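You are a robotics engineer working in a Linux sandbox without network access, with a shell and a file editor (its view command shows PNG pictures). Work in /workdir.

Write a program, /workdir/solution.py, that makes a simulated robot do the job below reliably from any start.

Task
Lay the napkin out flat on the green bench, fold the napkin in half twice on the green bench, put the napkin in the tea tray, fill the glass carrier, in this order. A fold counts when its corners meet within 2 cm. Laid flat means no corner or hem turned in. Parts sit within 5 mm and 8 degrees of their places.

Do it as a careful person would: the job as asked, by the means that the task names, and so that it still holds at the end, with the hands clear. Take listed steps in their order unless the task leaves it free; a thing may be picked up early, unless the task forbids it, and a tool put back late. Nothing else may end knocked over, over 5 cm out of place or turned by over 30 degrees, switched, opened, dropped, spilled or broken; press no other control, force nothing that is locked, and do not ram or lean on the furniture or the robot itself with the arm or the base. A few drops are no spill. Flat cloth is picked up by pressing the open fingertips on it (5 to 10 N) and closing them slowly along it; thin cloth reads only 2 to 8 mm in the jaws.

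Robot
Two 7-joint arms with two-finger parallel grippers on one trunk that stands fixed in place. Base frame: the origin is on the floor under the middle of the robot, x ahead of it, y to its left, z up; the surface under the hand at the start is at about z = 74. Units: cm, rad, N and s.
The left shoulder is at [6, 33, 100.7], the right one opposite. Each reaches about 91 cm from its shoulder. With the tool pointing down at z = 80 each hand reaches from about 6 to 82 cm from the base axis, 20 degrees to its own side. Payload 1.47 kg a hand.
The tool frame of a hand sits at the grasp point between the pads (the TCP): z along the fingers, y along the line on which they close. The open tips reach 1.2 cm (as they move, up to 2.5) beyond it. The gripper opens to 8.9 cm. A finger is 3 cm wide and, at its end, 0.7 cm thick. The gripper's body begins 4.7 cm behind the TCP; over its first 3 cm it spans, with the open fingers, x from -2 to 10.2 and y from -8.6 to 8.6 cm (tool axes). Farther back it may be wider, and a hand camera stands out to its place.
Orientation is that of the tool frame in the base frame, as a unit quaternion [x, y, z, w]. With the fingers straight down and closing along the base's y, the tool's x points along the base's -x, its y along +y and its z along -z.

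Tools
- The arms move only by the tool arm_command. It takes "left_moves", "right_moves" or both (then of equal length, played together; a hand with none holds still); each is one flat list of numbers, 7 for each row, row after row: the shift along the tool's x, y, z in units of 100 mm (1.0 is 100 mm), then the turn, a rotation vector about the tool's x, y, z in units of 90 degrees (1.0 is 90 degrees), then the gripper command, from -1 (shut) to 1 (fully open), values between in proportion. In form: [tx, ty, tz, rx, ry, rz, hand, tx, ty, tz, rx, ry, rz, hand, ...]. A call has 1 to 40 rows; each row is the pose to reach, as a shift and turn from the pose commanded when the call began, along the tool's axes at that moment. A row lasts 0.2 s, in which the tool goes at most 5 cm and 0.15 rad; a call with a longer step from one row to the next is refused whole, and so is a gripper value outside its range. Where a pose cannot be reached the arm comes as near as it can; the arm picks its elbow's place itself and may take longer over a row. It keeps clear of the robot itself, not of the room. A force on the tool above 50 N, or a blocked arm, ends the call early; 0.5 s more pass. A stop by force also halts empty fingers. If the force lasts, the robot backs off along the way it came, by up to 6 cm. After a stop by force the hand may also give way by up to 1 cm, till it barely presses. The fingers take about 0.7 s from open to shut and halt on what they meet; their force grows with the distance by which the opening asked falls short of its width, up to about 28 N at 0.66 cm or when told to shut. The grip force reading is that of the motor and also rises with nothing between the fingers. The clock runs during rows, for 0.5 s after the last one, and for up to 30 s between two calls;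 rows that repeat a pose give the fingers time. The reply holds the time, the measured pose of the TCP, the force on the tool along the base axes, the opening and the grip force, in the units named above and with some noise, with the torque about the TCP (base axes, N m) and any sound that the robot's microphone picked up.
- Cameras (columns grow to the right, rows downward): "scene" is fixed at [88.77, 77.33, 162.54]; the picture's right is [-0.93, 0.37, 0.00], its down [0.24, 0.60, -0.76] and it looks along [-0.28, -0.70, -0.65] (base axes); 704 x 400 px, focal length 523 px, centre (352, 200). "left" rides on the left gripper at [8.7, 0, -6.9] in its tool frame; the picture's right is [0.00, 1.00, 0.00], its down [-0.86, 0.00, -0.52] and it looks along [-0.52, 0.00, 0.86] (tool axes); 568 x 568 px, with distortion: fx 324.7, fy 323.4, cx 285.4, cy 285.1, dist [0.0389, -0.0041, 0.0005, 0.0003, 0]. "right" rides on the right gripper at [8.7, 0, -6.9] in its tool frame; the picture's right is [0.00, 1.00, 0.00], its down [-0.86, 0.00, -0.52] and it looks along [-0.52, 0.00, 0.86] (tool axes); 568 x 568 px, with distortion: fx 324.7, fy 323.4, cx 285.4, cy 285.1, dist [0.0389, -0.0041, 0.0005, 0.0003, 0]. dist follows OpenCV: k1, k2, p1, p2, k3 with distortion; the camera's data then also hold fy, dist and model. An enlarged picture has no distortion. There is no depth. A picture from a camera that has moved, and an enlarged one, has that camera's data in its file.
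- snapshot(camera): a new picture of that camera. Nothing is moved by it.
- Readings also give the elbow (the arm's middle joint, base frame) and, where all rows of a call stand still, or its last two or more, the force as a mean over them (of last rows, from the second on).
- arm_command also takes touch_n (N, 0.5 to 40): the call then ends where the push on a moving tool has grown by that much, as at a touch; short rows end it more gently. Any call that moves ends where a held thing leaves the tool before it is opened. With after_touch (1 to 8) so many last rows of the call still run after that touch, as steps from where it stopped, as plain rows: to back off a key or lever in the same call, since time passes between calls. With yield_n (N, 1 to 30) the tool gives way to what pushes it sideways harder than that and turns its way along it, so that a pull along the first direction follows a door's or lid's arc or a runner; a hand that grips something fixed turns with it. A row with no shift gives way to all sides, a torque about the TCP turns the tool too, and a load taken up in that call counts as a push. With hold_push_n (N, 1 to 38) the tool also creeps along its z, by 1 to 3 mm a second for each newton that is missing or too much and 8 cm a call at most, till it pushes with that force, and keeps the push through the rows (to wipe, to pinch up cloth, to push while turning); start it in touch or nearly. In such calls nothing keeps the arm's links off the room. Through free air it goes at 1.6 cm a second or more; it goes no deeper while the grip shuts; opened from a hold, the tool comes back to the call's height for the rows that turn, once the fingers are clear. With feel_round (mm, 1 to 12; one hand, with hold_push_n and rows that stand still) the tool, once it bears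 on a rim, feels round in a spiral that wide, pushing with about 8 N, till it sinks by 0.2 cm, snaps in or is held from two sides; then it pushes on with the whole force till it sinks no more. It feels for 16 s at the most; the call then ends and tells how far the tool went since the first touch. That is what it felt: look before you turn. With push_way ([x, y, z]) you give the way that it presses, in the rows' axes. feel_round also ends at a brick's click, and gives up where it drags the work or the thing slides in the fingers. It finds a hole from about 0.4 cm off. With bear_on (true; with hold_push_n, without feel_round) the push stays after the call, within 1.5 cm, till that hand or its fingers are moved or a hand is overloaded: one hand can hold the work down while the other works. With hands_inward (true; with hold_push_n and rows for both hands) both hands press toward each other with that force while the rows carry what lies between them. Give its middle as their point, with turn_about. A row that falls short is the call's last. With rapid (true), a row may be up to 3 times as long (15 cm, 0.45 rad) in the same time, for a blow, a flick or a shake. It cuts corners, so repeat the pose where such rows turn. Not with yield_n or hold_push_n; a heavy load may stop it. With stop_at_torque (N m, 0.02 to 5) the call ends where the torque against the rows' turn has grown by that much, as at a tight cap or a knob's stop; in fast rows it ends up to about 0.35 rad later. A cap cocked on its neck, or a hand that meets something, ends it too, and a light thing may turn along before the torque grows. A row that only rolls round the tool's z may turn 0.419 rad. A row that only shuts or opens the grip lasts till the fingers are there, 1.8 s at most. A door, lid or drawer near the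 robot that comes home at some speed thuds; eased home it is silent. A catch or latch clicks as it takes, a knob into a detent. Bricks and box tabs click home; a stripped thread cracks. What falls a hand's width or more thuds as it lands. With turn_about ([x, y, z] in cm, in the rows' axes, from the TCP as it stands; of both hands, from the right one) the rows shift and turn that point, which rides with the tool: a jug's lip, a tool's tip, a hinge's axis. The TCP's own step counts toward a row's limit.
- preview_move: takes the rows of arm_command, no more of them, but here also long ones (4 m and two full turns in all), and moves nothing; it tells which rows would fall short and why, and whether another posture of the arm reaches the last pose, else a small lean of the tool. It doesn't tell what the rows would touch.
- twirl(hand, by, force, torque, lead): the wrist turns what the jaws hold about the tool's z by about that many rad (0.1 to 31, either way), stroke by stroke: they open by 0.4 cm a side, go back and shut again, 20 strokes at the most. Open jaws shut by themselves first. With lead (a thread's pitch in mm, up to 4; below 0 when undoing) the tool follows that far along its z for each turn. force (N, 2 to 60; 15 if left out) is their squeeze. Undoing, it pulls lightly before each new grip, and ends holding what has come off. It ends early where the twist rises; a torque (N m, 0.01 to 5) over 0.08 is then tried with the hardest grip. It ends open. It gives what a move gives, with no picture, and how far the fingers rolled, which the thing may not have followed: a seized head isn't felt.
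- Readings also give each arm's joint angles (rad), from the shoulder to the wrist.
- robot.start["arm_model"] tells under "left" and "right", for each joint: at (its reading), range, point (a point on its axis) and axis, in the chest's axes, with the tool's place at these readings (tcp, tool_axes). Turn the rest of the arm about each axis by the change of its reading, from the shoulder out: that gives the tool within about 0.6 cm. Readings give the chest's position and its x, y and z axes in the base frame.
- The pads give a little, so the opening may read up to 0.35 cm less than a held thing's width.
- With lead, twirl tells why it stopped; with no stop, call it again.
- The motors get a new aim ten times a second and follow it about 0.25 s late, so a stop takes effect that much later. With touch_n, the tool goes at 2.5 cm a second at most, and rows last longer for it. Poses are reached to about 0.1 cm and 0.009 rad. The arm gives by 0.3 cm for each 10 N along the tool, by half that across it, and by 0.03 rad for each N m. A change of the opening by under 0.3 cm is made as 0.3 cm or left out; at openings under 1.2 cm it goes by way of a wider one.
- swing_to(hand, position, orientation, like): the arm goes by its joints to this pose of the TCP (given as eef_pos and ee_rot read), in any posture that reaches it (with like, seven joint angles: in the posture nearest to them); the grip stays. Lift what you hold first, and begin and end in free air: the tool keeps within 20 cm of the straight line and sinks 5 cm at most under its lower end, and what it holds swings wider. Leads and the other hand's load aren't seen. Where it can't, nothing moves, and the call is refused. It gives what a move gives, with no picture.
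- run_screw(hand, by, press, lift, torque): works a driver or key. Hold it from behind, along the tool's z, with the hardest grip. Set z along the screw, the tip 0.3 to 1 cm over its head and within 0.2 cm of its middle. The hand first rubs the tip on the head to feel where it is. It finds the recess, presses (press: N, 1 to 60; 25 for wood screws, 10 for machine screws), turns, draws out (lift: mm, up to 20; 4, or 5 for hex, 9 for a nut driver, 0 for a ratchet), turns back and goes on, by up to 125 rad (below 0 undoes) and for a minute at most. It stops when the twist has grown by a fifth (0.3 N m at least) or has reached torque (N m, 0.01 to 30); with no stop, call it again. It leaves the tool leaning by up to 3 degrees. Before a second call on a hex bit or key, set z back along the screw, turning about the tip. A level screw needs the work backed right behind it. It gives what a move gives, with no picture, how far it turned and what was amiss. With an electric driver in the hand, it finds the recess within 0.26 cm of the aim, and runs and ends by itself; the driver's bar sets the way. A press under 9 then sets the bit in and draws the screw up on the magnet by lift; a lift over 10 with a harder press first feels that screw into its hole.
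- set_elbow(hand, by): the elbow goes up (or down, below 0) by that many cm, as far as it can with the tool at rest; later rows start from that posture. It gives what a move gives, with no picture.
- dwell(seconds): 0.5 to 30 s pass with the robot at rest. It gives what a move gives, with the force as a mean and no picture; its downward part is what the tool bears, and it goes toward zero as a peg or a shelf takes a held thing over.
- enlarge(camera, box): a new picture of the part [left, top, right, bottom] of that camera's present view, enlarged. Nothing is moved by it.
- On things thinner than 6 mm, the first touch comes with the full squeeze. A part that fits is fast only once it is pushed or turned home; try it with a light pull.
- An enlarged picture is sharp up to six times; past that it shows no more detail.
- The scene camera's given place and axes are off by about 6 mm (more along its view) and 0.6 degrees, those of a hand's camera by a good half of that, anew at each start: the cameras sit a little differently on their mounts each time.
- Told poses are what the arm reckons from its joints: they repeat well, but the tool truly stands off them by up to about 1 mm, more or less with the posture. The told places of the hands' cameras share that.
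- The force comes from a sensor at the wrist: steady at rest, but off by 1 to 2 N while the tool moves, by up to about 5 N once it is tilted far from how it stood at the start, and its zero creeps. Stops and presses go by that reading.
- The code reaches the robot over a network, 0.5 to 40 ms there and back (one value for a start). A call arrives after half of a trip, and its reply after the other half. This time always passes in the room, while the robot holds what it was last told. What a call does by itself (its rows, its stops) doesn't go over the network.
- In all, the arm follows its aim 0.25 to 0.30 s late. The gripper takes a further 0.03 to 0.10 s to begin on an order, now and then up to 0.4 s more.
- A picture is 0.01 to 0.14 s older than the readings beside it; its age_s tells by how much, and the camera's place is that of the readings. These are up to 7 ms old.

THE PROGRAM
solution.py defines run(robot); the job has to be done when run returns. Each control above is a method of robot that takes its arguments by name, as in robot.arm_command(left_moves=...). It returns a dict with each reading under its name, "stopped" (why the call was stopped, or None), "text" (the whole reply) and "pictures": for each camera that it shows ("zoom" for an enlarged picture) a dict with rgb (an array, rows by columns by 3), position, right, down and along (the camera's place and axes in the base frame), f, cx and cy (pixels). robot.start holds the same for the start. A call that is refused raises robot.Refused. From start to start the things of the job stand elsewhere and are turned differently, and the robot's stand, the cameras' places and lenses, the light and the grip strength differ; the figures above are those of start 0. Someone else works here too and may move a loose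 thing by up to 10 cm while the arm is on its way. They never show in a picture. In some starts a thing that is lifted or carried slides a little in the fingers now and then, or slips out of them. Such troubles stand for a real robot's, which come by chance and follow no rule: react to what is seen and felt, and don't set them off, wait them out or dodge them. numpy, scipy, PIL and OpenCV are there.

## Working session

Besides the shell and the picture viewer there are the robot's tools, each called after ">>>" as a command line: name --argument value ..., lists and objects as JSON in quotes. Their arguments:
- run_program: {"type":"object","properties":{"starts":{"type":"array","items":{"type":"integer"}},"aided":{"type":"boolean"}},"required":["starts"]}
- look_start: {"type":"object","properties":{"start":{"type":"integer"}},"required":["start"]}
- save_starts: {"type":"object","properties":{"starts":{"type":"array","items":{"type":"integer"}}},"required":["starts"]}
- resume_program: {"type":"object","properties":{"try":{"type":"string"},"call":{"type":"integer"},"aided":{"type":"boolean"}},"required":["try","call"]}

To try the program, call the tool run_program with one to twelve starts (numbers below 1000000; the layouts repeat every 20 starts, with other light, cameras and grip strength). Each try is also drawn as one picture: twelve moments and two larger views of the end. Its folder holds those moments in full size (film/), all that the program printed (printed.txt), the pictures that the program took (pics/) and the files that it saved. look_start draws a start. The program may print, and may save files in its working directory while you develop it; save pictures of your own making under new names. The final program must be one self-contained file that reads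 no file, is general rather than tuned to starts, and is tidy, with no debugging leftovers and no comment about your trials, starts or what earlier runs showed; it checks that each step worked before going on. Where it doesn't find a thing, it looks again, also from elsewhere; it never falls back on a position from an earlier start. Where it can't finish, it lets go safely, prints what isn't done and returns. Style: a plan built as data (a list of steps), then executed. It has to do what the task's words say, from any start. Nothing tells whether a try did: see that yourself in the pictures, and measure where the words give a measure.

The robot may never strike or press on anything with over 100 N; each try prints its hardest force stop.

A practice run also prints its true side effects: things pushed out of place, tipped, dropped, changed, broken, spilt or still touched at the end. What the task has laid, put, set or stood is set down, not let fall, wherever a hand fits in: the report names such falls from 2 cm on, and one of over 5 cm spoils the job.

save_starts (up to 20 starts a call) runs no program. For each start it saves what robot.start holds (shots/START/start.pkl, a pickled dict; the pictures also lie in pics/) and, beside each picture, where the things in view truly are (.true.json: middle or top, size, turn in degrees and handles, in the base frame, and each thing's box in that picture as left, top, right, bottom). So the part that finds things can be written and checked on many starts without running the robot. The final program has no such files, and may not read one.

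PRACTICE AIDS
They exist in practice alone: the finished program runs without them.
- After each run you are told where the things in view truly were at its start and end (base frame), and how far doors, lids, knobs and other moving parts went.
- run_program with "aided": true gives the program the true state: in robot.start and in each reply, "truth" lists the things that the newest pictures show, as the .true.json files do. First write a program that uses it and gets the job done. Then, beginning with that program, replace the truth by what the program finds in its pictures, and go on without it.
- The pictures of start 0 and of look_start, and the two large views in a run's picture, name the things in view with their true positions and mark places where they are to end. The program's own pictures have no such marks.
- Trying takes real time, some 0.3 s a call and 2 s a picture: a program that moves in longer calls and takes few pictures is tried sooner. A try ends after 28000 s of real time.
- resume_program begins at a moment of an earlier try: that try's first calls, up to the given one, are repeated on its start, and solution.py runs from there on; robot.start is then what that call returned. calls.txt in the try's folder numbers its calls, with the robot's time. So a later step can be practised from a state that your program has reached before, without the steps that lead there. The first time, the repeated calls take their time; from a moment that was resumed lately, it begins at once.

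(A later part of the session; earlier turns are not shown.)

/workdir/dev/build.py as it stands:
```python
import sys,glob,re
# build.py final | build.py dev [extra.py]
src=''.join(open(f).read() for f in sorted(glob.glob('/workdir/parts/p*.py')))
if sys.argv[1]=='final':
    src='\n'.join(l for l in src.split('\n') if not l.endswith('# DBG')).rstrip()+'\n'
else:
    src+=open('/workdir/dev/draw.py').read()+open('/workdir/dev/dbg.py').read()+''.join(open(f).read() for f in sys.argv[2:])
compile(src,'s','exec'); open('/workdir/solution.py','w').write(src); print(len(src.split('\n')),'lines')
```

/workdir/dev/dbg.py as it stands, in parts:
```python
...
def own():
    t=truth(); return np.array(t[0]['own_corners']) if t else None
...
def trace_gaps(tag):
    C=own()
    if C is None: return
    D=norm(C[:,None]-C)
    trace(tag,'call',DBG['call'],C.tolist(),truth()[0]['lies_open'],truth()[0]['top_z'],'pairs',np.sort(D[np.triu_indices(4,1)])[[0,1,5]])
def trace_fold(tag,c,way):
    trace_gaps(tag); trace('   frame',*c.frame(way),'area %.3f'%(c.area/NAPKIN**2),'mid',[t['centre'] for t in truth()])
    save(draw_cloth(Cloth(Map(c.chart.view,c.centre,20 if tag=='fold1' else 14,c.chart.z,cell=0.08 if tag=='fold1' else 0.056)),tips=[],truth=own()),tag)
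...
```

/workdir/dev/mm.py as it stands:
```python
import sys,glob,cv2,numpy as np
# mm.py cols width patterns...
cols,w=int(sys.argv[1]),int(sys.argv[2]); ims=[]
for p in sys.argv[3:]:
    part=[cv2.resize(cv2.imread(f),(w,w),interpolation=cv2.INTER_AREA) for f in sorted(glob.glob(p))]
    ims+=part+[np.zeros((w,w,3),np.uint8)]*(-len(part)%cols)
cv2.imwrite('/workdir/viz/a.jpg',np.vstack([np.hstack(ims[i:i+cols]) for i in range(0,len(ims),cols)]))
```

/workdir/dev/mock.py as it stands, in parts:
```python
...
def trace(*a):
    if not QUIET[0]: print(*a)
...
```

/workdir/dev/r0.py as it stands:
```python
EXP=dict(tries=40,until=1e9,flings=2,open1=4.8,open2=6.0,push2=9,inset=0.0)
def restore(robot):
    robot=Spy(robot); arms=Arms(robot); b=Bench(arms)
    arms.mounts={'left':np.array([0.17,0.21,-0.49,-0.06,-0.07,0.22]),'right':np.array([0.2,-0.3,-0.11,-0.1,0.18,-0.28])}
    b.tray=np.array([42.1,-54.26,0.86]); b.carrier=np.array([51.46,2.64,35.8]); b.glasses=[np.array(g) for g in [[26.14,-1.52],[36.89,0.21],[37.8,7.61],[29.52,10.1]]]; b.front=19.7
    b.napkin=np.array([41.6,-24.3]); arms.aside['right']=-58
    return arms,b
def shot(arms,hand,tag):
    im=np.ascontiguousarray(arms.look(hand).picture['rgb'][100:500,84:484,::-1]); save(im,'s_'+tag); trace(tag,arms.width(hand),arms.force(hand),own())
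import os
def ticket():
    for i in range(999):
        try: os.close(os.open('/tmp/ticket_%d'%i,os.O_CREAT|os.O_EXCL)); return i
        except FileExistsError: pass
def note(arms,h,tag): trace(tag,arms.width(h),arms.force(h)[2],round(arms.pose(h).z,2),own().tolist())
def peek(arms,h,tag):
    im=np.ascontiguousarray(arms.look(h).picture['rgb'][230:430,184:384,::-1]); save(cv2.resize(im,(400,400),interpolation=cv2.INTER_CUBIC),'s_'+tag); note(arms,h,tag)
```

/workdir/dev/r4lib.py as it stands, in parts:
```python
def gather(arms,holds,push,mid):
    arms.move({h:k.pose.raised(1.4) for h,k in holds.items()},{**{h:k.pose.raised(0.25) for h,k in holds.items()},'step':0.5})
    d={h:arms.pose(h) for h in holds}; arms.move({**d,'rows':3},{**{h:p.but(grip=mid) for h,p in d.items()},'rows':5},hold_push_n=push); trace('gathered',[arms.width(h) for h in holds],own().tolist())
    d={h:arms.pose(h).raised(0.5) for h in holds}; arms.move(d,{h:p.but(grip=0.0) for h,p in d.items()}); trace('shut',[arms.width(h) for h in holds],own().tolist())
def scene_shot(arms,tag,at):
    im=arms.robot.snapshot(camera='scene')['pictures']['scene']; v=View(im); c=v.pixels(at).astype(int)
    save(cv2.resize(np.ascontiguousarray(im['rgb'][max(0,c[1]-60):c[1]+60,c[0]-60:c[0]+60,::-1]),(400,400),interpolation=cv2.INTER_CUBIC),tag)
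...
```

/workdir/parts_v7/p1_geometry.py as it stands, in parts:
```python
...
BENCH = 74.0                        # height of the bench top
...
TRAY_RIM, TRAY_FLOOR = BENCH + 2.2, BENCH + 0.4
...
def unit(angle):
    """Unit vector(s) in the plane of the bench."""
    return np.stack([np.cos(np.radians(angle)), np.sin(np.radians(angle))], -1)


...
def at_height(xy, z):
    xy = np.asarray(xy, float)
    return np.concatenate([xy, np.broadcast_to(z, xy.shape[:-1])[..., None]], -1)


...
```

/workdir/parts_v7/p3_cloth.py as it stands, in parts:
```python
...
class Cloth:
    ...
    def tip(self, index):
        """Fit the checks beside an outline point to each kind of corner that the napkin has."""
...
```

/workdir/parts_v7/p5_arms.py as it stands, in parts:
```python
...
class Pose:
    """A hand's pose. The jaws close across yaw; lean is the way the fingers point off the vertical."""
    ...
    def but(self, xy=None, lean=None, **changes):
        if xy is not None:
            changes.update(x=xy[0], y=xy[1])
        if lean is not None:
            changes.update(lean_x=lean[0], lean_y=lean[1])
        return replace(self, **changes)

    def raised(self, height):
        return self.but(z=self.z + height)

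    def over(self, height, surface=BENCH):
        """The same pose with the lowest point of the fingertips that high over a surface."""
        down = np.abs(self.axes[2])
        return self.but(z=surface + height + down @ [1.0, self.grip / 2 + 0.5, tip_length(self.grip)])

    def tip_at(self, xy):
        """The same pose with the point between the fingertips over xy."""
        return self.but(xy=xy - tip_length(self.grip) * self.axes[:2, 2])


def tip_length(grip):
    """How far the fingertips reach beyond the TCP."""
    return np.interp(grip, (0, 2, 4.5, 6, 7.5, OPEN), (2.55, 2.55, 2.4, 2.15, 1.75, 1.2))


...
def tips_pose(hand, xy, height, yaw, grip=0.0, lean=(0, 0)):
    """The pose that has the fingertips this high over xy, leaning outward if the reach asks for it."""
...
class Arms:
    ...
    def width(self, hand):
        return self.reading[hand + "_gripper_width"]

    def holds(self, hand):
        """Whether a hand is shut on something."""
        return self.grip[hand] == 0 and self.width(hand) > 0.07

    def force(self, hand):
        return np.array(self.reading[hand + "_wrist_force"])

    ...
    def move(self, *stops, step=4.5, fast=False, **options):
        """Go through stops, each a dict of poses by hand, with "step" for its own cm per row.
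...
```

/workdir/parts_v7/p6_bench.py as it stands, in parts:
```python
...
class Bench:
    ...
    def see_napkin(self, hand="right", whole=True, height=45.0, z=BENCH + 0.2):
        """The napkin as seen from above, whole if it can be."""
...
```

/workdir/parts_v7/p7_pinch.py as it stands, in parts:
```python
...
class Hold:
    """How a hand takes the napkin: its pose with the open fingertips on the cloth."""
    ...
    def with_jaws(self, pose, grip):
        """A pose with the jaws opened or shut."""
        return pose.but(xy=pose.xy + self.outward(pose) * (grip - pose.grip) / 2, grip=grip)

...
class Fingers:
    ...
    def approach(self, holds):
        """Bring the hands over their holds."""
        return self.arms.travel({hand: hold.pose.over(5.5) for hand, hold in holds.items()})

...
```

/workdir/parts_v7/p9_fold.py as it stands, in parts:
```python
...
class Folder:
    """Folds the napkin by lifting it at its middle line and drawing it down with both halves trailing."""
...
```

View /workdir/viz/a.jpg

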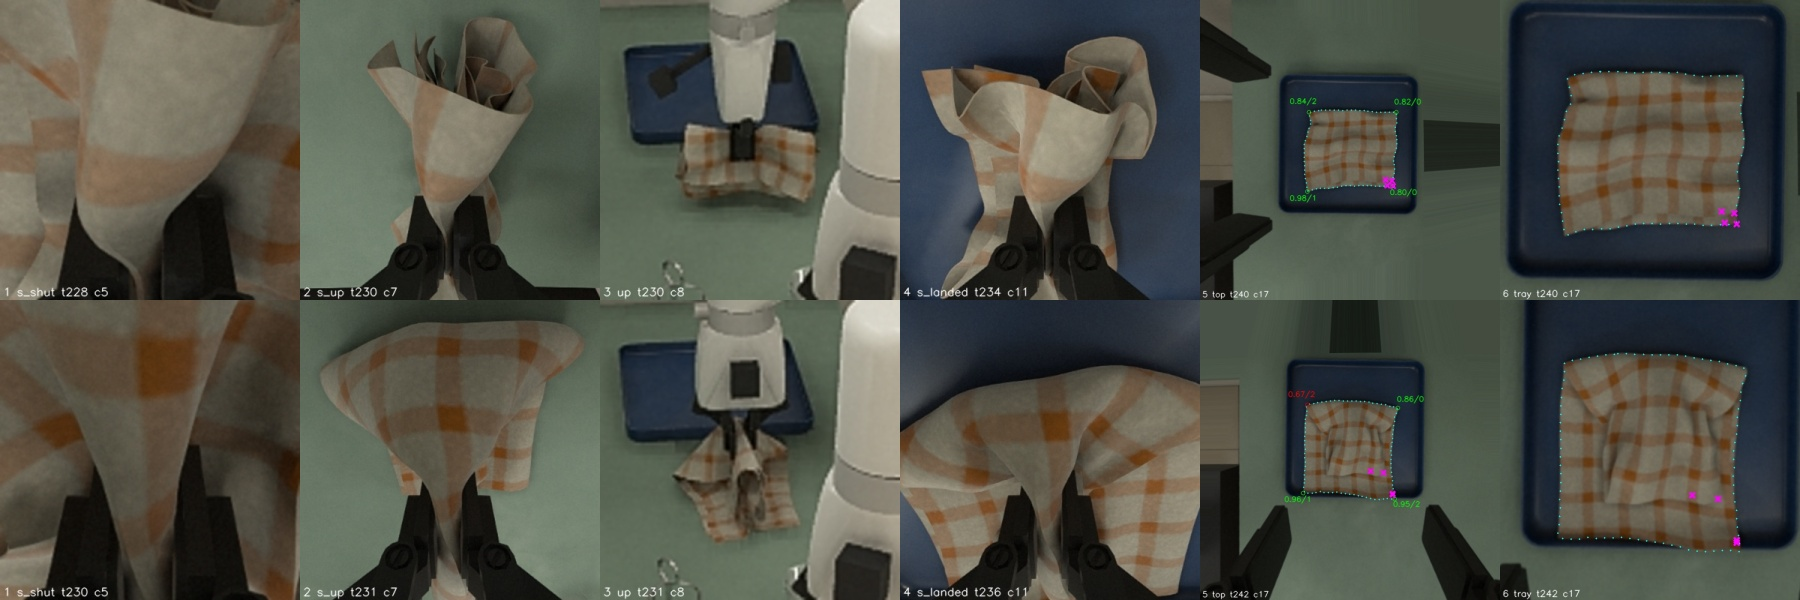

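```bash
cd /workdir; ls runs/047_start69/film runs/047_start69/pics | tail -40; tail -8 runs/047_start69/moves.txt | cut -c1-200; cat runs/047_start69/calls.txt | tail -18
```

```text
runs/047_start69/film:
00_221s.png
01_221s.png
02_221s.png
03_230s.png
04_230s.png
05_230s.png
06_230s.png
07_230s.png
08_230s.png
09_240s.png
10_240s.png
11_240s.png

runs/047_start69/pics:
144_right.json
144_right.png
149_right.json
149_right.png
151_right.json
151_right.png
152_scene.json
152_scene.png
155_right.json
155_right.png
161_right.json
161_right.png
6 230.2 real 54 r [ 41.5 -27.1  83.2 180.   -0.3  -0.2] w0.39 F[0.1, 0.2, -0.1] J[  5  -7   4 150   1  38   9] 
9 232.6 real 76 r [ 43.2 -53.8  83.5 180.   -0.3  -0.2] w0.39 F[0.1, 0.2, 0.0] J[-13   4 -16 136   1  40 -30] 
10 234.5 real 92 r [ 43.2 -53.8  77.7 180.1   0.3   0.2] w0.39 F[-0.1, 0.2, 6.1] J[-14  12 -15 138   7  30 -35] 
12 235.2 real 99 r [ 43.3 -53.8  77.6 180.2   0.7   0. ] w0.39 F[-1.7, 1.1, 13.6] J[-14  13 -15 138   7  29 -35] 
13 237.4 real 115 r [ 43.1 -53.7  76.1 180.3   0.3   0.1] w8.88 F[0.1, 0.4, 0.8] J[-14  15 -14 138   8  27 -36] 
14 238.5 real 119 r [ 43.  -53.7  81.2 180.3   0.3   0.1] w8.88 F[0.1, 0.4, 0.1] J[-13   7 -16 138   4  35 -32] 
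15 239.6 real 120 r [ 43.1 -53.7  94.  180.3   0.3   0. ] w8.88 F[-0.1, 0.3, 0.4] J[-13  -7 -16 129  -2  57 -28] 
16 240.3 real 121 r [ 35.6 -54.3  94.9 179.9  15.9   0.1] w8.88 F[-0.9, 0.7, 0.1] J[-18 -30 -22 151  -2  45 -37] 
113 220.6 s snapshot
114 222.2 s arm_command
115 223.5 s arm_command
116 227.0 s arm_command
117 228.3 s arm_command
118 228.3 s snapshot
119 230.2 s arm_command
120 230.2 s snapshot
121 230.2 s snapshot
122 232.6 s arm_command
123 234.5 s arm_command
124 234.5 s snapshot
125 235.2 s arm_command
126 237.4 s arm_command
127 238.5 s arm_command
128 239.6 s arm_command
129 240.3 s arm_command
130 240.3 s snapshot
```

View /workdir/runs/047_start69/film.png

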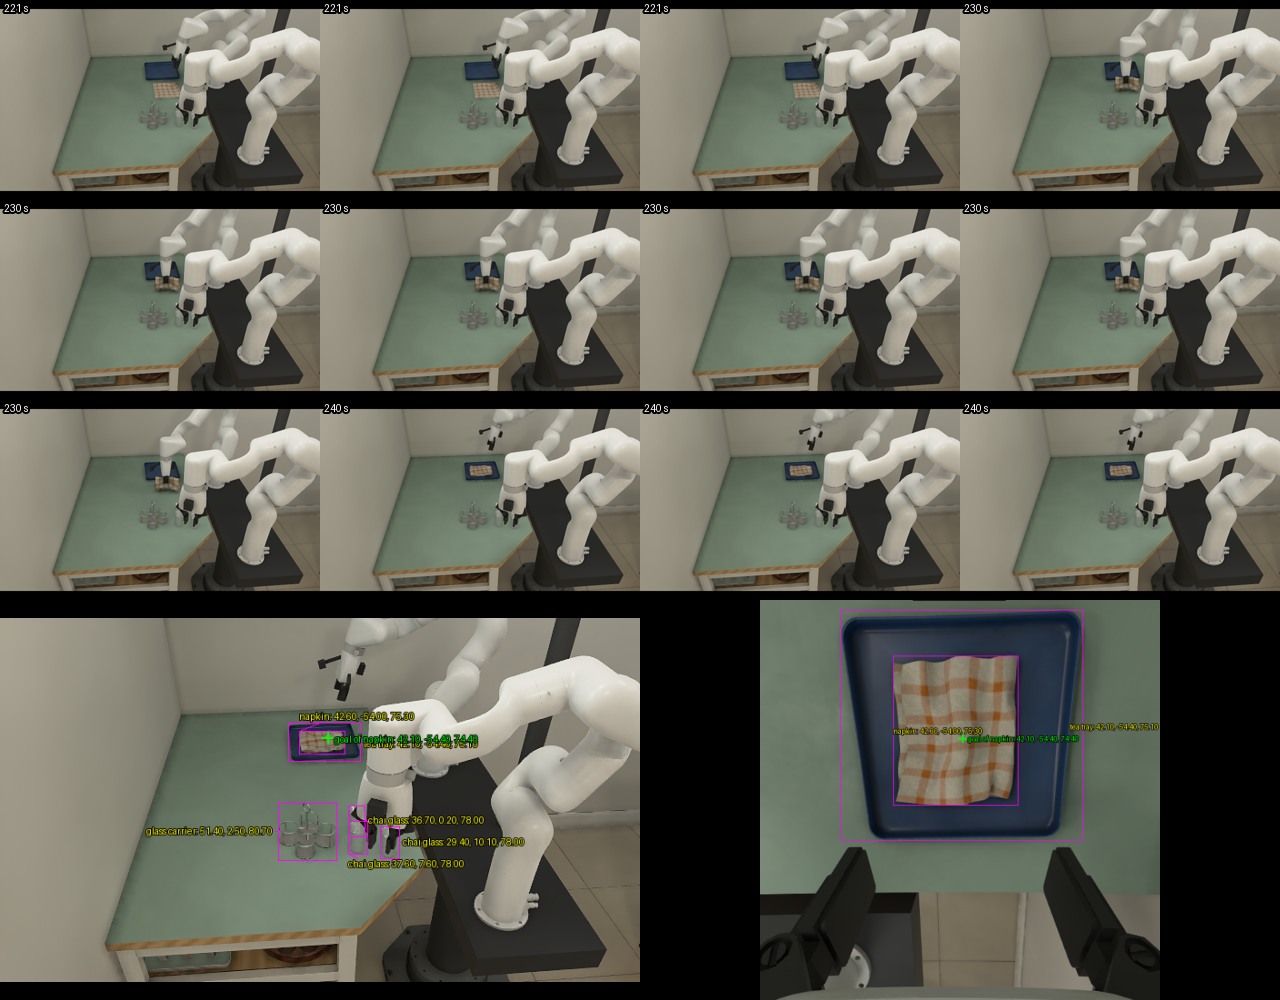

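```bash
cd /workdir; cat > dev/r8.py <<'E'
def iron2(arms,h,op,surface,push,start=0.0,way=None):
    d=arms.pose(h)
    o=(0,0) if way is None else unit(way)
    steps=[{h:d.but(grip=g,xy=d.xy+np.array(o)*(g-start)/2,z=d.z+tip_length(g)-tip_length(start)),'rows':2} for g in np.linspace(start,op,5)[1:]]
    arms.move({h:d,'rows':2},*steps,{**steps[-1],'rows':2},hold_push_n=push); trace_gaps('ironed %s'%arms.force(h))
def run(robot):
    arms,b=restore(robot); F=Folder(arms,b); f=F.fingers; k=ticket(); h='right'
    yaw,op,push,off,sweep=((180,8.9,10,(2.5,2.0),8),(180,8.9,10,(1.5,-3.0),-9))[k%2]; trace('VARIANT',yaw,op,push,off,sweep)
    mid=np.array([40.66,-27.7])+off; 
    pose=Pose(0,0,0,yaw,0,0,op).over(0).tip_at(mid); holds={h:Hold(pose)}
    f.approach(holds); gather(arms,holds,push,2.0)
    at=lambda xy,height:{h:tips_pose(h,xy,height,yaw,0.0)}
    goal=b.tray[:2]+off; u=np.array([0,np.sign(sweep)]); end=goal-3.0*u
    arms.move(at(mid,8),step=2.0); trace_gaps('up'); shot(arms,h,'up'); scene_shot(arms,'up',at_height(mid,80))
    arms.move(at(end-abs(sweep)*u,8),step=3.0); arms.move(at(end-0.5*abs(sweep)*u,4.5),at(end,1.2),step=1.0); trace_gaps('landed'); shot(arms,h,'landed')
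    arms.move({h:arms.pose(h).over(0.7,TRAY_FLOOR)},step=0.5); iron2(arms,h,op,TRAY_FLOOR,6,0.0,90*np.sign(sweep))
    arms.move({h:arms.pose(h).raised(5)},step=2.0); b.napkin=b.tray[:2]
    trace_fold("tray", b.see_napkin(height=30, z=BENCH + 1.0), 270)
E
rm -f /tmp/ticket_*; python3 dev/build.py dev dev/r0.py dev/r4lib.py dev/r8.py; cat dev/f9.py; python3 dev/f9.py 028
```

```text
1798 lines
import sys,re,glob,ast,numpy as np
np.set_printoptions(precision=1,suppress=True,linewidth=200)
for d in sorted(glob.glob(f'/workdir/runs/{sys.argv[1]}_start*')):
    out=''
    for l in open(d+'/log.txt'):
        w=l.split()
        if w[1]=='EXP': e=re.search(r'open1: ([\d.]+), open2: ([\d.]+)',l).groups()
        if w[1]=='FLAT': out+=f'\n{d[-2:]} t{w[0]} o{e[0]}/{e[1]} shear {w[2]}'
        if w[1]=='TRUEUP': out+=' TU'+w[2]
        if w[1]=='lifted': last=l.split('lifted')[1].strip()
        if w[1] in('hung','landed','fold1','trued','fold2','tray') and 'pairs' in l:
            p=[float(v) for v in l.split('pairs')[1].strip(' []\n').split()]
            if w[1]=='hung': out+=' | w'+last
            out+=f' {w[1]} '+('%.1f,%.1f'%tuple(p[:2]) if p[2]>15 else '%.1f'%p[2])
    print(out.strip())
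64 t465 o3.6/6.5 shear 0.32 | w[0.22, 0.22] hung 0.9,1.2 landed 0.9,0.9 fold1 0.8,1.0 TU4 trued 0.7,0.7 | w[0.29, 0.25] hung 5.7 landed 6.2 fold2 6.2 tray 4.9
66 t205 o4.8/5.0 shear -0.29 | w[0.23, 0.23] hung 1.4,3.6 landed 0.4,1.2 fold1 0.5,1.1 TU1.5 trued 0.4,1.1 | w[0.27, 0.27] hung 13.9 landed 8.6 fold2 8.5
66 t376 o3.6/6.5 shear -1.55 | w[0.19, 0.19] hung 1.0,2.5 landed 1.3,1.6 fold1 1.3,1.6 TU1.5 trued 1.3,1.6 | w[0.27, 0.27] hung 3.2 landed 3.6 fold2 3.7 tray 2.5
67 t325 o4.8/6.5 shear 2.00 | w[0.22, 0.25] hung 1.0,2.3 landed 0.8,1.8 fold1 0.8,1.9 TU4 trued 0.8,1.3 | w[0.79, 0.32] hung 2.7 landed 2.8 fold2 2.6 tray 2.9
68 t334 o4.8/8.2 shear -0.51 | w[0.23, 0.2] hung 2.7,2.9
68 t477 o3.6/5.0 shear 0.32 | w[0.2, 0.2] hung 2.5,2.5 landed 1.2,2.6 fold1 1.2,2.7 | w[0.33, 0.69] hung 4.4 landed 3.4 fold2 3.4 tray 3.9
69 t134 o3.6/5.0 shear -1.01 | w[0.21, 0.21] hung 1.0,1.7 landed 0.1,1.1 fold1 0.2,1.1 | w[0.75, 0.27] hung 3.9 landed 4.4 fold2 4.3 tray 5.4



76 t207 o3.6/6.5 shear 1.37 | w[0.21, 0.21] hung 0.9,1.5 landed 0.4,1.7 fold1 0.4,1.7 TU4 trued 0.3,1.5 | w[0.29, 0.31] hung 4.7 landed 5.6 fold2 5.9 tray 5.4
77 t141 o3.6/8.2 shear 0.96 | w[0.21, 0.21] hung 2.1,6.5 landed 0.7,1.0 fold1 0.4,1.0 | w[0.35, 0.32] hung 13.1 landed 12.5 fold2 12.4 tray 11.8
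79 t373 o4.8/6.5 shear 1.98 | w[0.24, 0.24] hung 1.7,2.7 landed 1.2,2.2 fold1 1.2,2.1 TU4 trued 1.2,1.7 | w[0.36, 0.32] hung 4.5 landed 5.3 fold2 5.2 tray 5.3
80 t393 o4.8/8.2 shear -0.59 | w[0.21, 0.21] hung 0.4,3.2 landed 0.8,1.1 fold1 0.9,1.1 TU4 trued 0.6,0.8 | w[0.29, 0.44] hung 3.8 landed 3.2 fold2 3.4 tray 2.8
```

>>> resume_program --try "037_start69" --call 113 --aided true

```text
start 69: the program ran to its end; ended at 243 s after 16 calls; force stops 0; side effects: none; picture: runs/049_start69/film.png
truly, at the start (base frame, cm): napkin middle [42.0, -25.0, 76.1], its own corners [[43.4, -23.5, 74.1], [32.5, -30.2, 74.6], [36.4, -22.5, 75.2], [43.2, -27.6, 78.9]], 17% lying open; green bench top [59.8, -24.8, 74.0], turned -90.0 degrees; tea tray top [42.1, -54.4, 74.4], turned -89.0 degrees; glass carrier middle [51.4, 2.5, 80.7], turned -54.0 degrees; chai glass middle [25.8, -1.6, 78.0], turned -100.0 degrees; chai glass middle [29.4, 10.1, 78.0], turned -112.0 degrees; chai glass middle [36.7, 0.2, 78.0], turned -89.0 degrees; chai glass middle [37.6, 7.6, 78.0], turned -95.0 degrees; tea tray middle [42.1, -54.4, 75.1], turned -89.0 degrees
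truly, at the end (base frame, cm): napkin middle [42.3, -56.2, 75.3], its own corners [[49.2, -49.8, 74.5], [49.2, -51.6, 74.5], [50.5, -51.4, 74.7], [49.9, -49.7, 74.5]], 20% lying open; green bench top [59.8, -24.8, 74.0], turned -90.0 degrees; tea tray top [42.1, -54.4, 74.4], turned -89.0 degrees; glass carrier middle [51.4, 2.5, 80.7], turned -54.0 degrees; chai glass middle [29.4, 10.1, 78.0], turned -112.0 degrees; chai glass middle [36.7, 0.2, 78.0], turned -89.0 degrees; chai glass middle [37.6, 7.6, 78.0], turned -95.0 degrees; tea tray middle [42.1, -54.4, 75.1], turned -89.0 degrees
```

>>> resume_program --try "037_start69" --call 113 --aided true

```text
start 69: the program ran to its end; ended at 242 s after 16 calls; force stops 0; side effects: none; picture: runs/050_start69/film.png
truly, at the start (base frame, cm): napkin middle [42.0, -25.0, 76.1], its own corners [[43.4, -23.5, 74.1], [32.5, -30.2, 74.6], [36.4, -22.5, 75.2], [43.2, -27.6, 78.9]], 17% lying open; green bench top [59.8, -24.8, 74.0], turned -90.0 degrees; tea tray top [42.1, -54.4, 74.4], turned -89.0 degrees; glass carrier middle [51.4, 2.5, 80.7], turned -54.0 degrees; chai glass middle [25.8, -1.6, 78.0], turned -100.0 degrees; chai glass middle [29.4, 10.1, 78.0], turned -112.0 degrees; chai glass middle [36.7, 0.2, 78.0], turned -89.0 degrees; chai glass middle [37.6, 7.6, 78.0], turned -95.0 degrees; tea tray middle [42.1, -54.4, 75.1], turned -89.0 degrees
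truly, at the end (base frame, cm): napkin middle [42.2, -55.5, 74.9], its own corners [[49.8, -46.8, 74.5], [50.4, -48.6, 74.5], [50.8, -48.9, 74.6], [50.7, -47.7, 74.5]], 27% lying open; green bench top [59.8, -24.8, 74.0], turned -90.0 degrees; tea tray top [42.1, -54.4, 74.4], turned -89.0 degrees; glass carrier middle [51.4, 2.5, 80.7], turned -54.0 degrees; chai glass middle [29.4, 10.1, 78.0], turned -112.0 degrees; chai glass middle [36.7, 0.2, 78.0], turned -89.0 degrees; chai glass middle [37.6, 7.6, 78.0], turned -95.0 degrees; tea tray middle [42.1, -54.4, 75.1], turned -89.0 degrees
```

```bash
cd /workdir; cat runs/049*/log.txt runs/050*/log.txt | grep -v '^ \['; python3 dev/mm.py 5 300 'runs/049*/d*.jpg' 'runs/050*/d*.jpg'
```

```text
221 VARIANT 180 8.9 10 (2.5, 2.0) 8
227 gathered [1.92] [[48.3, -22.2, 74.1], [48.7, -23.9, 74.1], [49.4, -23.0, 74.3], [49.4, -22.9, 74.1]]
228 shut [0.96] [[47.9, -22.5, 74.1], [48.1, -24.1, 74.1], [49.0, -23.5, 74.5], [48.9, -23.0, 74.2]]
230 up call 5 [[48.2, -25.3, 79.5], [48.1, -25.6, 80.7], [49.0, -24.5, 82.2], [49.0, -24.5, 80.4]] 0.09 85.6 pairs [1.24 1.45 2.93]
230 up 0.48 [0.2 0.2 0.] [[48.2 -25.3 79.5]
236 landed call 9 [[49.7, -53.1, 74.5], [49.4, -55.7, 74.5], [50.5, -54.0, 75.8], [50.4, -53.2, 74.6]] 0.17 79.0 pairs [0.71 1.45 2.69]
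236 landed 0.51 [0.5 -0.1 2.5] [[49.7 -53.1 74.5]
240 ironed [-0.1 0.2 0.4] call 12 [[49.2, -49.8, 74.5], [49.2, -51.6, 74.5], [50.5, -51.4, 74.7], [49.9, -49.7, 74.5]] 0.2 78.2 pairs [0.71 1.33 2.07]
243 seen area 220 whole True call 16 truth [[49.2, -49.8, 74.5], [49.2, -51.6, 74.5], [50.5, -51.4, 74.7], [49.9, -49.7, 74.5]] 0.2 78.2
243 tray call 16 [[49.2, -49.8, 74.5], [49.2, -51.6, 74.5], [50.5, -51.4, 74.7], [49.9, -49.7, 74.5]] 0.2 78.2 pairs [0.71 1.33 2.07]
243 frame [42.34 -56.89] 276.39 [12.84 17.11] area 0.19 mid [[42.3, -56.2, 75.3]]
221 VARIANT 180 8.9 10 (1.5, -3.0) -9
227 gathered [1.92] [[48.1, -22.2, 74.1], [48.8, -24.1, 74.1], [49.4, -24.2, 74.1], [49.4, -23.2, 74.1]]
229 shut [0.87] [[48.6, -23.0, 74.1], [49.0, -24.8, 74.1], [49.5, -25.3, 74.2], [49.7, -24.2, 74.1]]
231 up call 5 [[48.6, -29.8, 74.1], [48.8, -31.8, 75.5], [49.3, -29.4, 76.3], [49.4, -29.7, 75.2]] 0.1 85.9 pairs [1.14 1.36 2.58]
231 up 0.75 [0.1 0.4 0.] [[48.6 -29.8 74.1]
235 landed call 9 [[50.3, -46.7, 74.5], [50.6, -48.5, 74.5], [51.0, -48.7, 74.6], [51.0, -47.6, 74.5]] 0.19 79.3 pairs [0.46 0.98 2.12]
235 landed 0.81 [0.2 0.5 1.2] [[50.3 -46.7 74.5]
239 ironed [0.4 0.2 4.2] call 12 [[49.8, -46.8, 74.5], [50.4, -48.6, 74.5], [50.8, -48.9, 74.6], [50.7, -47.7, 74.5]] 0.26 77.2 pairs [0.51 0.95 2.33]
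242 seen area 279 whole True call 16 truth [[49.8, -46.8, 74.5], [50.4, -48.6, 74.5], [50.8, -48.9, 74.6], [50.7, -47.7, 74.5]] 0.27 77.0
242 tray call 16 [[49.8, -46.8, 74.5], [50.4, -48.6, 74.5], [50.8, -48.9, 74.6], [50.7, -47.7, 74.5]] 0.27 77.0 pairs [0.51 0.95 2.33]
242 frame [42.23 -55.51] 269.66 [16.62 17.02] area 0.24 mid [[42.2, -55.5, 74.9]]
```

View /workdir/viz/a.jpg

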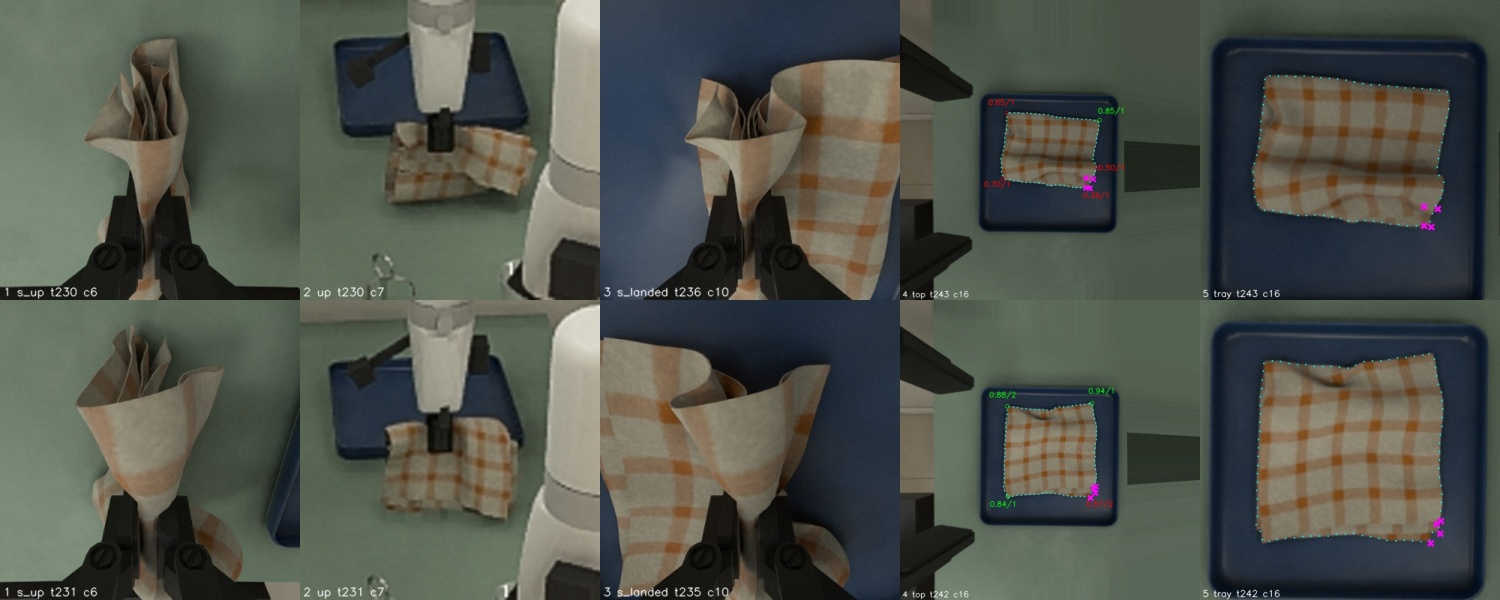

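```bash
cd /workdir; cat > dev/r9.py <<'E'
def iron2(arms,h,op,surface,push,start=0.0,way=None):
    d=arms.pose(h)
    o=(0,0) if way is None else unit(way)
    steps=[{h:d.but(grip=g,xy=d.xy+np.array(o)*(g-start)/2,z=d.z+tip_length(g)-tip_length(start)),'rows':2} for g in np.linspace(start,op,5)[1:]]
    arms.move({h:d,'rows':2},*steps,{**steps[-1],'rows':2},hold_push_n=push); trace_gaps('ironed %s'%arms.force(h))
def gather2(arms,holds,push,mid):
    arms.move({h:k.pose.raised(1.4) for h,k in holds.items()},{**{h:k.pose.raised(0.25) for h,k in holds.items()},'step':0.5})
    d={h:arms.pose(h) for h in holds}; arms.move({**d,'rows':3},{**{h:holds[h].with_jaws(p,mid) for h,p in d.items()},'rows':7},hold_push_n=push); trace('gathered',[arms.width(h) for h in holds],own().tolist())
    d={h:arms.pose(h).raised(0.5) for h in holds}; arms.move(d,{h:p.but(grip=0.0) for h,p in d.items()}); trace('shut',[arms.width(h) for h in holds],own().tolist())
def run(robot):
    arms,b=restore(robot); F=Folder(arms,b); f=F.fingers; k=ticket(); h='right'
    yaw,op,push,off,sweep=((180,8.9,10,(1.5,-2.5),-9),(180,8.9,7,(2.5,-3.5),-9))[k%2]; trace('VARIANT',yaw,op,push,off,sweep)
    mid=np.array([40.66,-27.7])+off; 
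    pose=Pose(0,0,0,yaw,0,0,op).over(0).tip_at(mid); holds={h:Hold(pose,way=270)}
    f.approach(holds); gather2(arms,holds,push,2.0); mid=arms.pose(h).tip[:2]
    at=lambda xy,height:{h:tips_pose(h,xy,height,yaw,0.0)}
    goal=b.tray[:2]+off; u=np.array([0,np.sign(sweep)]); end=goal-4.0*u
    arms.move(at(mid-2*u,4),at(mid-4*u,9),step=2.0); trace_gaps('up'); shot(arms,h,'up'); scene_shot(arms,'up',at_height(mid,80))
    arms.move(at(end-abs(sweep)*u,9),step=3.0); arms.move(at(end-0.5*abs(sweep)*u,5),at(end,1.2),step=1.0); trace_gaps('landed'); shot(arms,h,'landed')
    arms.move({h:arms.pose(h).over(0.7,TRAY_FLOOR)},step=0.5); iron2(arms,h,op,TRAY_FLOOR,6,0.0,90*np.sign(sweep))
    arms.move({h:arms.pose(h).raised(5)},step=2.0); b.napkin=b.tray[:2]
    trace_fold("tray", b.see_napkin(height=30, z=BENCH + 1.0), 270)
E
rm -f /tmp/ticket_*; python3 dev/build.py dev dev/r0.py dev/r4lib.py dev/r9.py; cat dev/g9.py; python3 dev/g9.py 028
```

```text
1802 lines
import sys,re,glob,ast,numpy as np
np.set_printoptions(precision=1,suppress=True,linewidth=200,sign=' ')
def U(a): return np.array([np.cos(np.radians(a)),np.sin(np.radians(a))])
for d in sorted(glob.glob(f'/workdir/runs/{sys.argv[1]}_start*')):
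    n=0
    for l in open(d+'/log.txt'):
        w=l.split(); m=re.search(r'\[\[.*?\]\]',l)
        if w[1]=='FLAT':
            F=np.array(ast.literal_eval(m.group(0))); c=F.mean(0); n=0
            far=[int(i) for i in np.argsort(-F[:,0])[:2]]; near=[i for i in range(4) if i not in far]
            fl,fr=sorted(far,key=lambda i:-F[i,1]); nl,nr=sorted(near,key=lambda i:-F[i,1])
            print(d[-2:],'NL',nl,'shear',w[2],'sides',np.linalg.norm(F-np.roll(F,-1,0),axis=1),'z',F[:,2]-74)
        if w[1] in('hung','landed','fold1','trued','fold2','tray') and 'pairs' in l:
            C=np.array(ast.literal_eval(m.group(0)))
            if w[1]=='hung': n+=1; way=float(w[3]); R=np.array([[*-U(way),0],[*U(way-90),0],[0,0,1]])
            if n==1: print('    %-6s top-bottom L'%w[1],R@(C[fl]-C[nl]),'R',R@(C[fr]-C[nr]),'width top %.1f bot %.1f'%(np.linalg.norm(C[fl]-C[fr]),np.linalg.norm(C[nl]-C[nr])))
            elif w[1]!='tray': print('    %-6s'%w[1],*[f'{k}{(R@(C[i]-C.mean(0)))[:3 if w[1]=="hung" else 2]}' for k,i in (('T',fl),('I1',nl),('I2',nr),('U',fr))])
64 NL 0 shear 0.32 sides [ 33.5  33.2  33.4  32.9] z [ 0.1  0.1  0.5  0.1]
    hung   top-bottom L [-0.1 -0.5  1.1] R [ 0.6 -0.6 -0.3] width top 33.4 bot 33.3
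    landed top-bottom L [-0.9 -0.1 -0.1] R [ 0.3 -0.5  0.7] width top 33.6 bot 33.1
    fold1  top-bottom L [-1.  -0.  -0.1] R [ 0.2 -0.5  0.6] width top 33.6 bot 33.0
    trued  top-bottom L [-0.7 -0.   0. ] R [ 0.2 -0.6  0.3] width top 33.3 bot 32.7
    hung   T[ 0.5 -0.1  0.5] I1[ 0.   1.9 -2.2] I2[-0.1  0.5  0.2] U[-0.4 -2.3  1.5]
    landed T[ 0.3 -0.4] I1[ 2.4  1.6] I2[-0.4  1.2] U[-2.4 -2.3]
    fold2  T[ 0.3 -0.5] I1[ 2.4  1.5] I2[-0.4  1.2] U[-2.4 -2.2]
66 NL 3 shear -0.29 sides [ 33.9  33.5  33.6  32.9] z [ 0.1  0.1  0.1  0.1]
    hung   top-bottom L [ 1.3  0.4  0.2] R [ 3.6  0.3  0.3] width top 33.2 bot 33.2
    landed top-bottom L [ 0.1  0.4  0.1] R [ 0.8  0.9  0.2] width top 33.5 bot 34.0
    fold1  top-bottom L [ 0.1  0.4  0.2] R [ 0.8  0.8  0.2] width top 33.4 bot 33.8
    trued  top-bottom L [ 0.1  0.4  0.1] R [ 0.8  0.8  0.2] width top 33.6 bot 34.1
    hung   T[ 2.  -5.1  1.8] I1[ 2.3  0.9 -1.4] I2[-4.2  6.8 -1.5] U[-0.1 -2.6  1. ]
    landed T[ 0.3 -4.2] I1[ 2.6  1.5] I2[-0.8  4.4] U[-2.1 -1.7]
    fold2  T[ 0.2 -4.1] I1[ 2.6  1.5] I2[-0.8  4.4] U[-2.  -1.8]
66 NL 1 shear -1.55 sides [ 34.1  33.6  33.5  33.3] z [ 0.1  0.1  0.1  0.1]
    hung   top-bottom L [ 2.   1.4 -0.7] R [ 0.5  0.9  0.1] width top 32.9 bot 32.5
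    landed top-bottom L [ 1.   1.2  0. ] R [ 0.5  1.2  0.2] width top 33.4 bot 33.4
    fold1  top-bottom L [ 1.1  1.1  0. ] R [ 0.5  1.2  0.2] width top 33.3 bot 33.4
    trued  top-bottom L [ 1.   1.2  0. ] R [ 0.5  1.2  0.2] width top 33.6 bot 33.6
    hung   T[ 0.4 -1.1 -1. ] I1[ 0.6  0.7 -0.9] I2[-0.8  0.7 -0.2] U[-0.2 -0.3  2. ]
    landed T[ 1.3 -1. ] I1[ 0.9  0.7] I2[-0.   1.1] U[-2.3 -0.8]
    fold2  T[ 1.4 -1. ] I1[ 1.   0.7] I2[ 0.   1.1] U[-2.3 -0.8]
67 NL 0 shear 2.00 sides [ 33.2  33.6  32.7  33.4] z [ 1.1  0.1  0.1  0.1]
    hung   top-bottom L [ 0.9 -1.7  1.1] R [-0.4 -0.9 -0.1] width top 32.5 bot 33.3
    landed top-bottom L [-0.4 -1.7  0.1] R [ 0.3 -0.7  0. ] width top 32.7 bot 33.7
    fold1  top-bottom L [-0.6 -1.7  0.2] R [ 0.3 -0.7  0. ] width top 32.6 bot 33.7
    trued  top-bottom L [-0.5 -1.1  0.2] R [ 0.3 -0.8  0. ] width top 33.5 bot 33.8
    hung   T[ 0.9  0.7  0.5] I1[ 0.8 -0.3 -1.3] I2[-1.   0.4  0.6] U[-0.6 -0.8  0.2]
    landed T[-0.1  0.2] I1[ 1.7 -0.6] I2[-0.7  0.7] U[-0.9 -0.4]
    fold2  T[-0.2  0.3] I1[ 1.7 -0.4] I2[-0.6  0.6] U[-0.9 -0.5]
68 NL 3 shear -0.51 sides [ 32.9  33.   32.2  32. ] z [ 0.1  1.1  0.1  1. ]
    hung   top-bottom L [ 1.1  2.1 -1.7] R [ 2.4  1.   0.8] width top 32.9 bot 31.8
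68 NL 3 shear 0.32 sides [ 32.9  33.1  32.5  32.7] z [ 0.1  1.1  0.4  0.7]
    hung   top-bottom L [ 1.1  1.7 -1.4] R [ 2.3  0.6  0.7] width top 33.4 bot 32.3
    landed top-bottom L [ 2.4  1.   0. ] R [ 0.2  0.5  1.1] width top 32.8 bot 32.3
    fold1  top-bottom L [ 2.5  0.9  0. ] R [ 0.2  0.5  1.1] width top 32.7 bot 32.3
    hung   T[ 1.5 -1.3  0.3] I1[ 0.3  1.6  0.6] I2[ 0.9 -0.5 -0.9] U[-2.6  0.2 -0.1]
    landed T[ 0.6 -1.4] I1[-0.1  1.5] I2[ 1.3 -0.7] U[-1.9  0.4]
    fold2  T[ 0.5 -1.4] I1[-0.1  1.5] I2[ 1.3 -0.7] U[-1.8  0.5]
69 NL 3 shear -1.01 sides [ 33.5  33.3  33.7  33.7] z [ 0.1  0.1  0.1  0.1]
    hung   top-bottom L [ 1.4  0.8  0.4] R [-0.5  0.7 -0.5] width top 32.6 bot 32.6
    landed top-bottom L [ 0.1  0.1  0. ] R [ 0.3  1.  -0.3] width top 32.8 bot 33.7
    fold1  top-bottom L [ 0.2  0.1  0. ] R [ 0.3  1.  -0.2] width top 32.8 bot 33.7
    hung   T[ 0.7 -0.5  0.8] I1[ 0.5 -0.7  0.6] I2[-0.9  1.4 -2.2] U[-0.3 -0.3  0.8]
    landed T[-0.2 -0.5] I1[-0.3 -0.5] I2[ 2.3  1.5] U[-1.7 -0.4]
    fold2  T[-0.3 -0.5] I1[-0.3 -0.5] I2[ 2.3  1.5] U[-1.5 -0.5]
76 NL 1 shear 1.37 sides [ 33.4  33.8  32.8  32.3] z [ 0.1  0.1  0.1  0.3]
    hung   top-bottom L [ 1.4  0.3 -0.5] R [ 0.6  0.7  0.2] width top 33.1 bot 33.5
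    landed top-bottom L [ 1.7 -0.2  0. ] R [-0.   0.4  0. ] width top 33.1 bot 33.8
    fold1  top-bottom L [ 1.7 -0.2  0. ] R [-0.   0.4  0. ] width top 33.1 bot 33.8
    trued  top-bottom L [ 1.5 -0.2  0. ] R [-0.1  0.3  0. ] width top 33.3 bot 34.0
    hung   T[ 1.3  0.  -0.4] I1[ 0.9  2.1 -1.7] I2[-1.1 -1.1  1.1] U[-1.1 -1.   1.1]
    landed T[ 1.5  0.5] I1[ 2.4  2.1] I2[-1.8 -1.3] U[-2.1 -1.3]
    fold2  T[ 1.7  0.5] I1[ 2.5  2.1] I2[-1.9 -1.2] U[-2.3 -1.4]
77 NL 0 shear 0.96 sides [ 33.8  32.3  33.5  33.7] z [ 0.1  0.1  0.1  0.3]
    hung   top-bottom L [ 1.9 -0.4  0.9] R [ 6.5  0.7  0.3] width top 32.5 bot 33.4
    landed top-bottom L [-0.4 -0.5 -0.1] R [ 1.   0.1  0. ] width top 33.4 bot 34.0
    fold1  top-bottom L [-0.1 -0.4 -0.1] R [ 1.   0.1  0. ] width top 33.4 bot 33.9
    hung   T[ 0.5 -4.8  1.3] I1[ 3.8  7.4 -1. ] I2[-2.5  1.7 -1.7] U[-1.8 -4.2  1.3]
    landed T[-1.1 -4.7] I1[ 5.6  5.3] I2[-2.2  3.8] U[-2.4 -4.4]
    fold2  T[-1.  -4.7] I1[ 5.6  5.3] I2[-2.3  3.8] U[-2.3 -4.3]
79 NL 0 shear 1.98 sides [ 33.9  33.   33.   33.3] z [ 0.1  0.1  0.1  0.4]
    hung   top-bottom L [ 1.8 -1.9  0.5] R [ 0.5 -1.4 -0.8] width top 33.0 bot 33.5
    landed top-bottom L [-0.4 -2.1  0.4] R [ 0.6 -1.   0. ] width top 33.2 bot 34.3
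    fold1  top-bottom L [-0.3 -2.   0.4] R [ 0.6 -1.   0. ] width top 33.0 bot 34.0
    trued  top-bottom L [-0.3 -1.6  0.4] R [ 0.7 -1.   0. ] width top 33.5 bot 34.1
    hung   T[ 1.5 -0.8  1.3] I1[-0.2  1.6 -2.1] I2[-0.8  0.3  0.1] U[-0.6 -1.2  0.6]
    landed T[-0.3 -1. ] I1[ 3.5  0.3] I2[-1.6  1.6] U[-1.6 -0.9]
    fold2  T[-0.3 -0.9] I1[ 3.5  0.1] I2[-1.5  1.7] U[-1.6 -0.8]
80 NL 2 shear -0.59 sides [ 33.3  33.3  33.5  33.7] z [ 0.1  0.7  0.1  0.3]
    hung   top-bottom L [ 2.9 -0.5  1.2] R [ 0.   0.1 -0.4] width top 32.6 bot 33.0
    landed top-bottom L [-0.4 -0.5  0.5] R [ 0.7  0.8  0.1] width top 32.7 bot 33.9
    fold1  top-bottom L [-0.4 -0.5  0.6] R [ 0.7  0.8  0. ] width top 32.5 bot 33.7
    trued  top-bottom L [-0.4 -0.2  0.6] R [ 0.5  0.4  0. ] width top 33.5 bot 34.0
    hung   T[ 1.3  2.  -0.5] I1[-0.2 -0.  -0.2] I2[-0.6 -0.8  0.3] U[-0.6 -1.2  0.2]
    landed T[ 0.9  1.6] I1[ 0.3 -0.5] I2[-0.4 -0.1] U[-0.9 -1. ]
    fold2  T[ 0.7  1.8] I1[ 0.4 -0.3] I2[-0.4 -0.3] U[-0.8 -1.2]
```

>>> resume_program --try "037_start69" --call 113 --aided true

```text
start 69: the program ran to its end; ended at 246 s after 16 calls; force stops 0; side effects: none; picture: runs/051_start69/film.png
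truly, at the start (base frame, cm): napkin middle [42.0, -25.0, 76.1], its own corners [[43.4, -23.5, 74.1], [32.5, -30.2, 74.6], [36.4, -22.5, 75.2], [43.2, -27.6, 78.9]], 17% lying open; green bench top [59.8, -24.8, 74.0], turned -90.0 degrees; tea tray top [42.1, -54.4, 74.4], turned -89.0 degrees; glass carrier middle [51.4, 2.5, 80.7], turned -54.0 degrees; chai glass middle [25.8, -1.6, 78.0], turned -100.0 degrees; chai glass middle [29.4, 10.1, 78.0], turned -112.0 degrees; chai glass middle [36.7, 0.2, 78.0], turned -89.0 degrees; chai glass middle [37.6, 7.6, 78.0], turned -95.0 degrees; tea tray middle [42.1, -54.4, 75.1], turned -89.0 degrees
truly, at the end (base frame, cm): napkin middle [42.1, -53.3, 75.1], its own corners [[50.9, -46.6, 74.5], [50.0, -46.3, 74.5], [51.1, -47.8, 74.6], [51.0, -46.5, 74.6]], 25% lying open; green bench top [59.8, -24.8, 74.0], turned -90.0 degrees; tea tray top [42.1, -54.4, 74.4], turned -89.0 degrees; glass carrier middle [51.4, 2.5, 80.7], turned -54.0 degrees; chai glass middle [29.4, 10.1, 78.0], turned -112.0 degrees; chai glass middle [36.7, 0.2, 78.0], turned -89.0 degrees; chai glass middle [37.6, 7.6, 78.0], turned -95.0 degrees; tea tray middle [42.1, -54.4, 75.1], turned -89.0 degrees
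```

>>> resume_program --try "037_start69" --call 113 --aided true

```text
start 69: the program ran to its end; ended at 243 s after 16 calls; force stops 0; side effects: none; picture: runs/052_start69/film.png
truly, at the start (base frame, cm): napkin middle [42.0, -25.0, 76.1], its own corners [[43.4, -23.5, 74.1], [32.5, -30.2, 74.6], [36.4, -22.5, 75.2], [43.2, -27.6, 78.9]], 17% lying open; green bench top [59.8, -24.8, 74.0], turned -90.0 degrees; tea tray top [42.1, -54.4, 74.4], turned -89.0 degrees; glass carrier middle [51.4, 2.5, 80.7], turned -54.0 degrees; chai glass middle [25.8, -1.6, 78.0], turned -100.0 degrees; chai glass middle [29.4, 10.1, 78.0], turned -112.0 degrees; chai glass middle [36.7, 0.2, 78.0], turned -89.0 degrees; chai glass middle [37.6, 7.6, 78.0], turned -95.0 degrees; tea tray middle [42.1, -54.4, 75.1], turned -89.0 degrees
truly, at the end (base frame, cm): napkin middle [42.7, -51.9, 75.1], its own corners [[52.2, -45.2, 74.5], [52.2, -46.2, 74.5], [51.6, -47.1, 74.8], [51.8, -46.7, 74.7]], 23% lying open; green bench top [59.8, -24.8, 74.0], turned -90.0 degrees; tea tray top [42.1, -54.4, 74.4], turned -89.0 degrees; glass carrier middle [51.4, 2.5, 80.7], turned -54.0 degrees; chai glass middle [29.4, 10.1, 78.0], turned -112.0 degrees; chai glass middle [36.7, 0.2, 78.0], turned -89.0 degrees; chai glass middle [37.6, 7.6, 78.0], turned -95.0 degrees; tea tray middle [42.1, -54.4, 75.1], turned -89.0 degrees
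```

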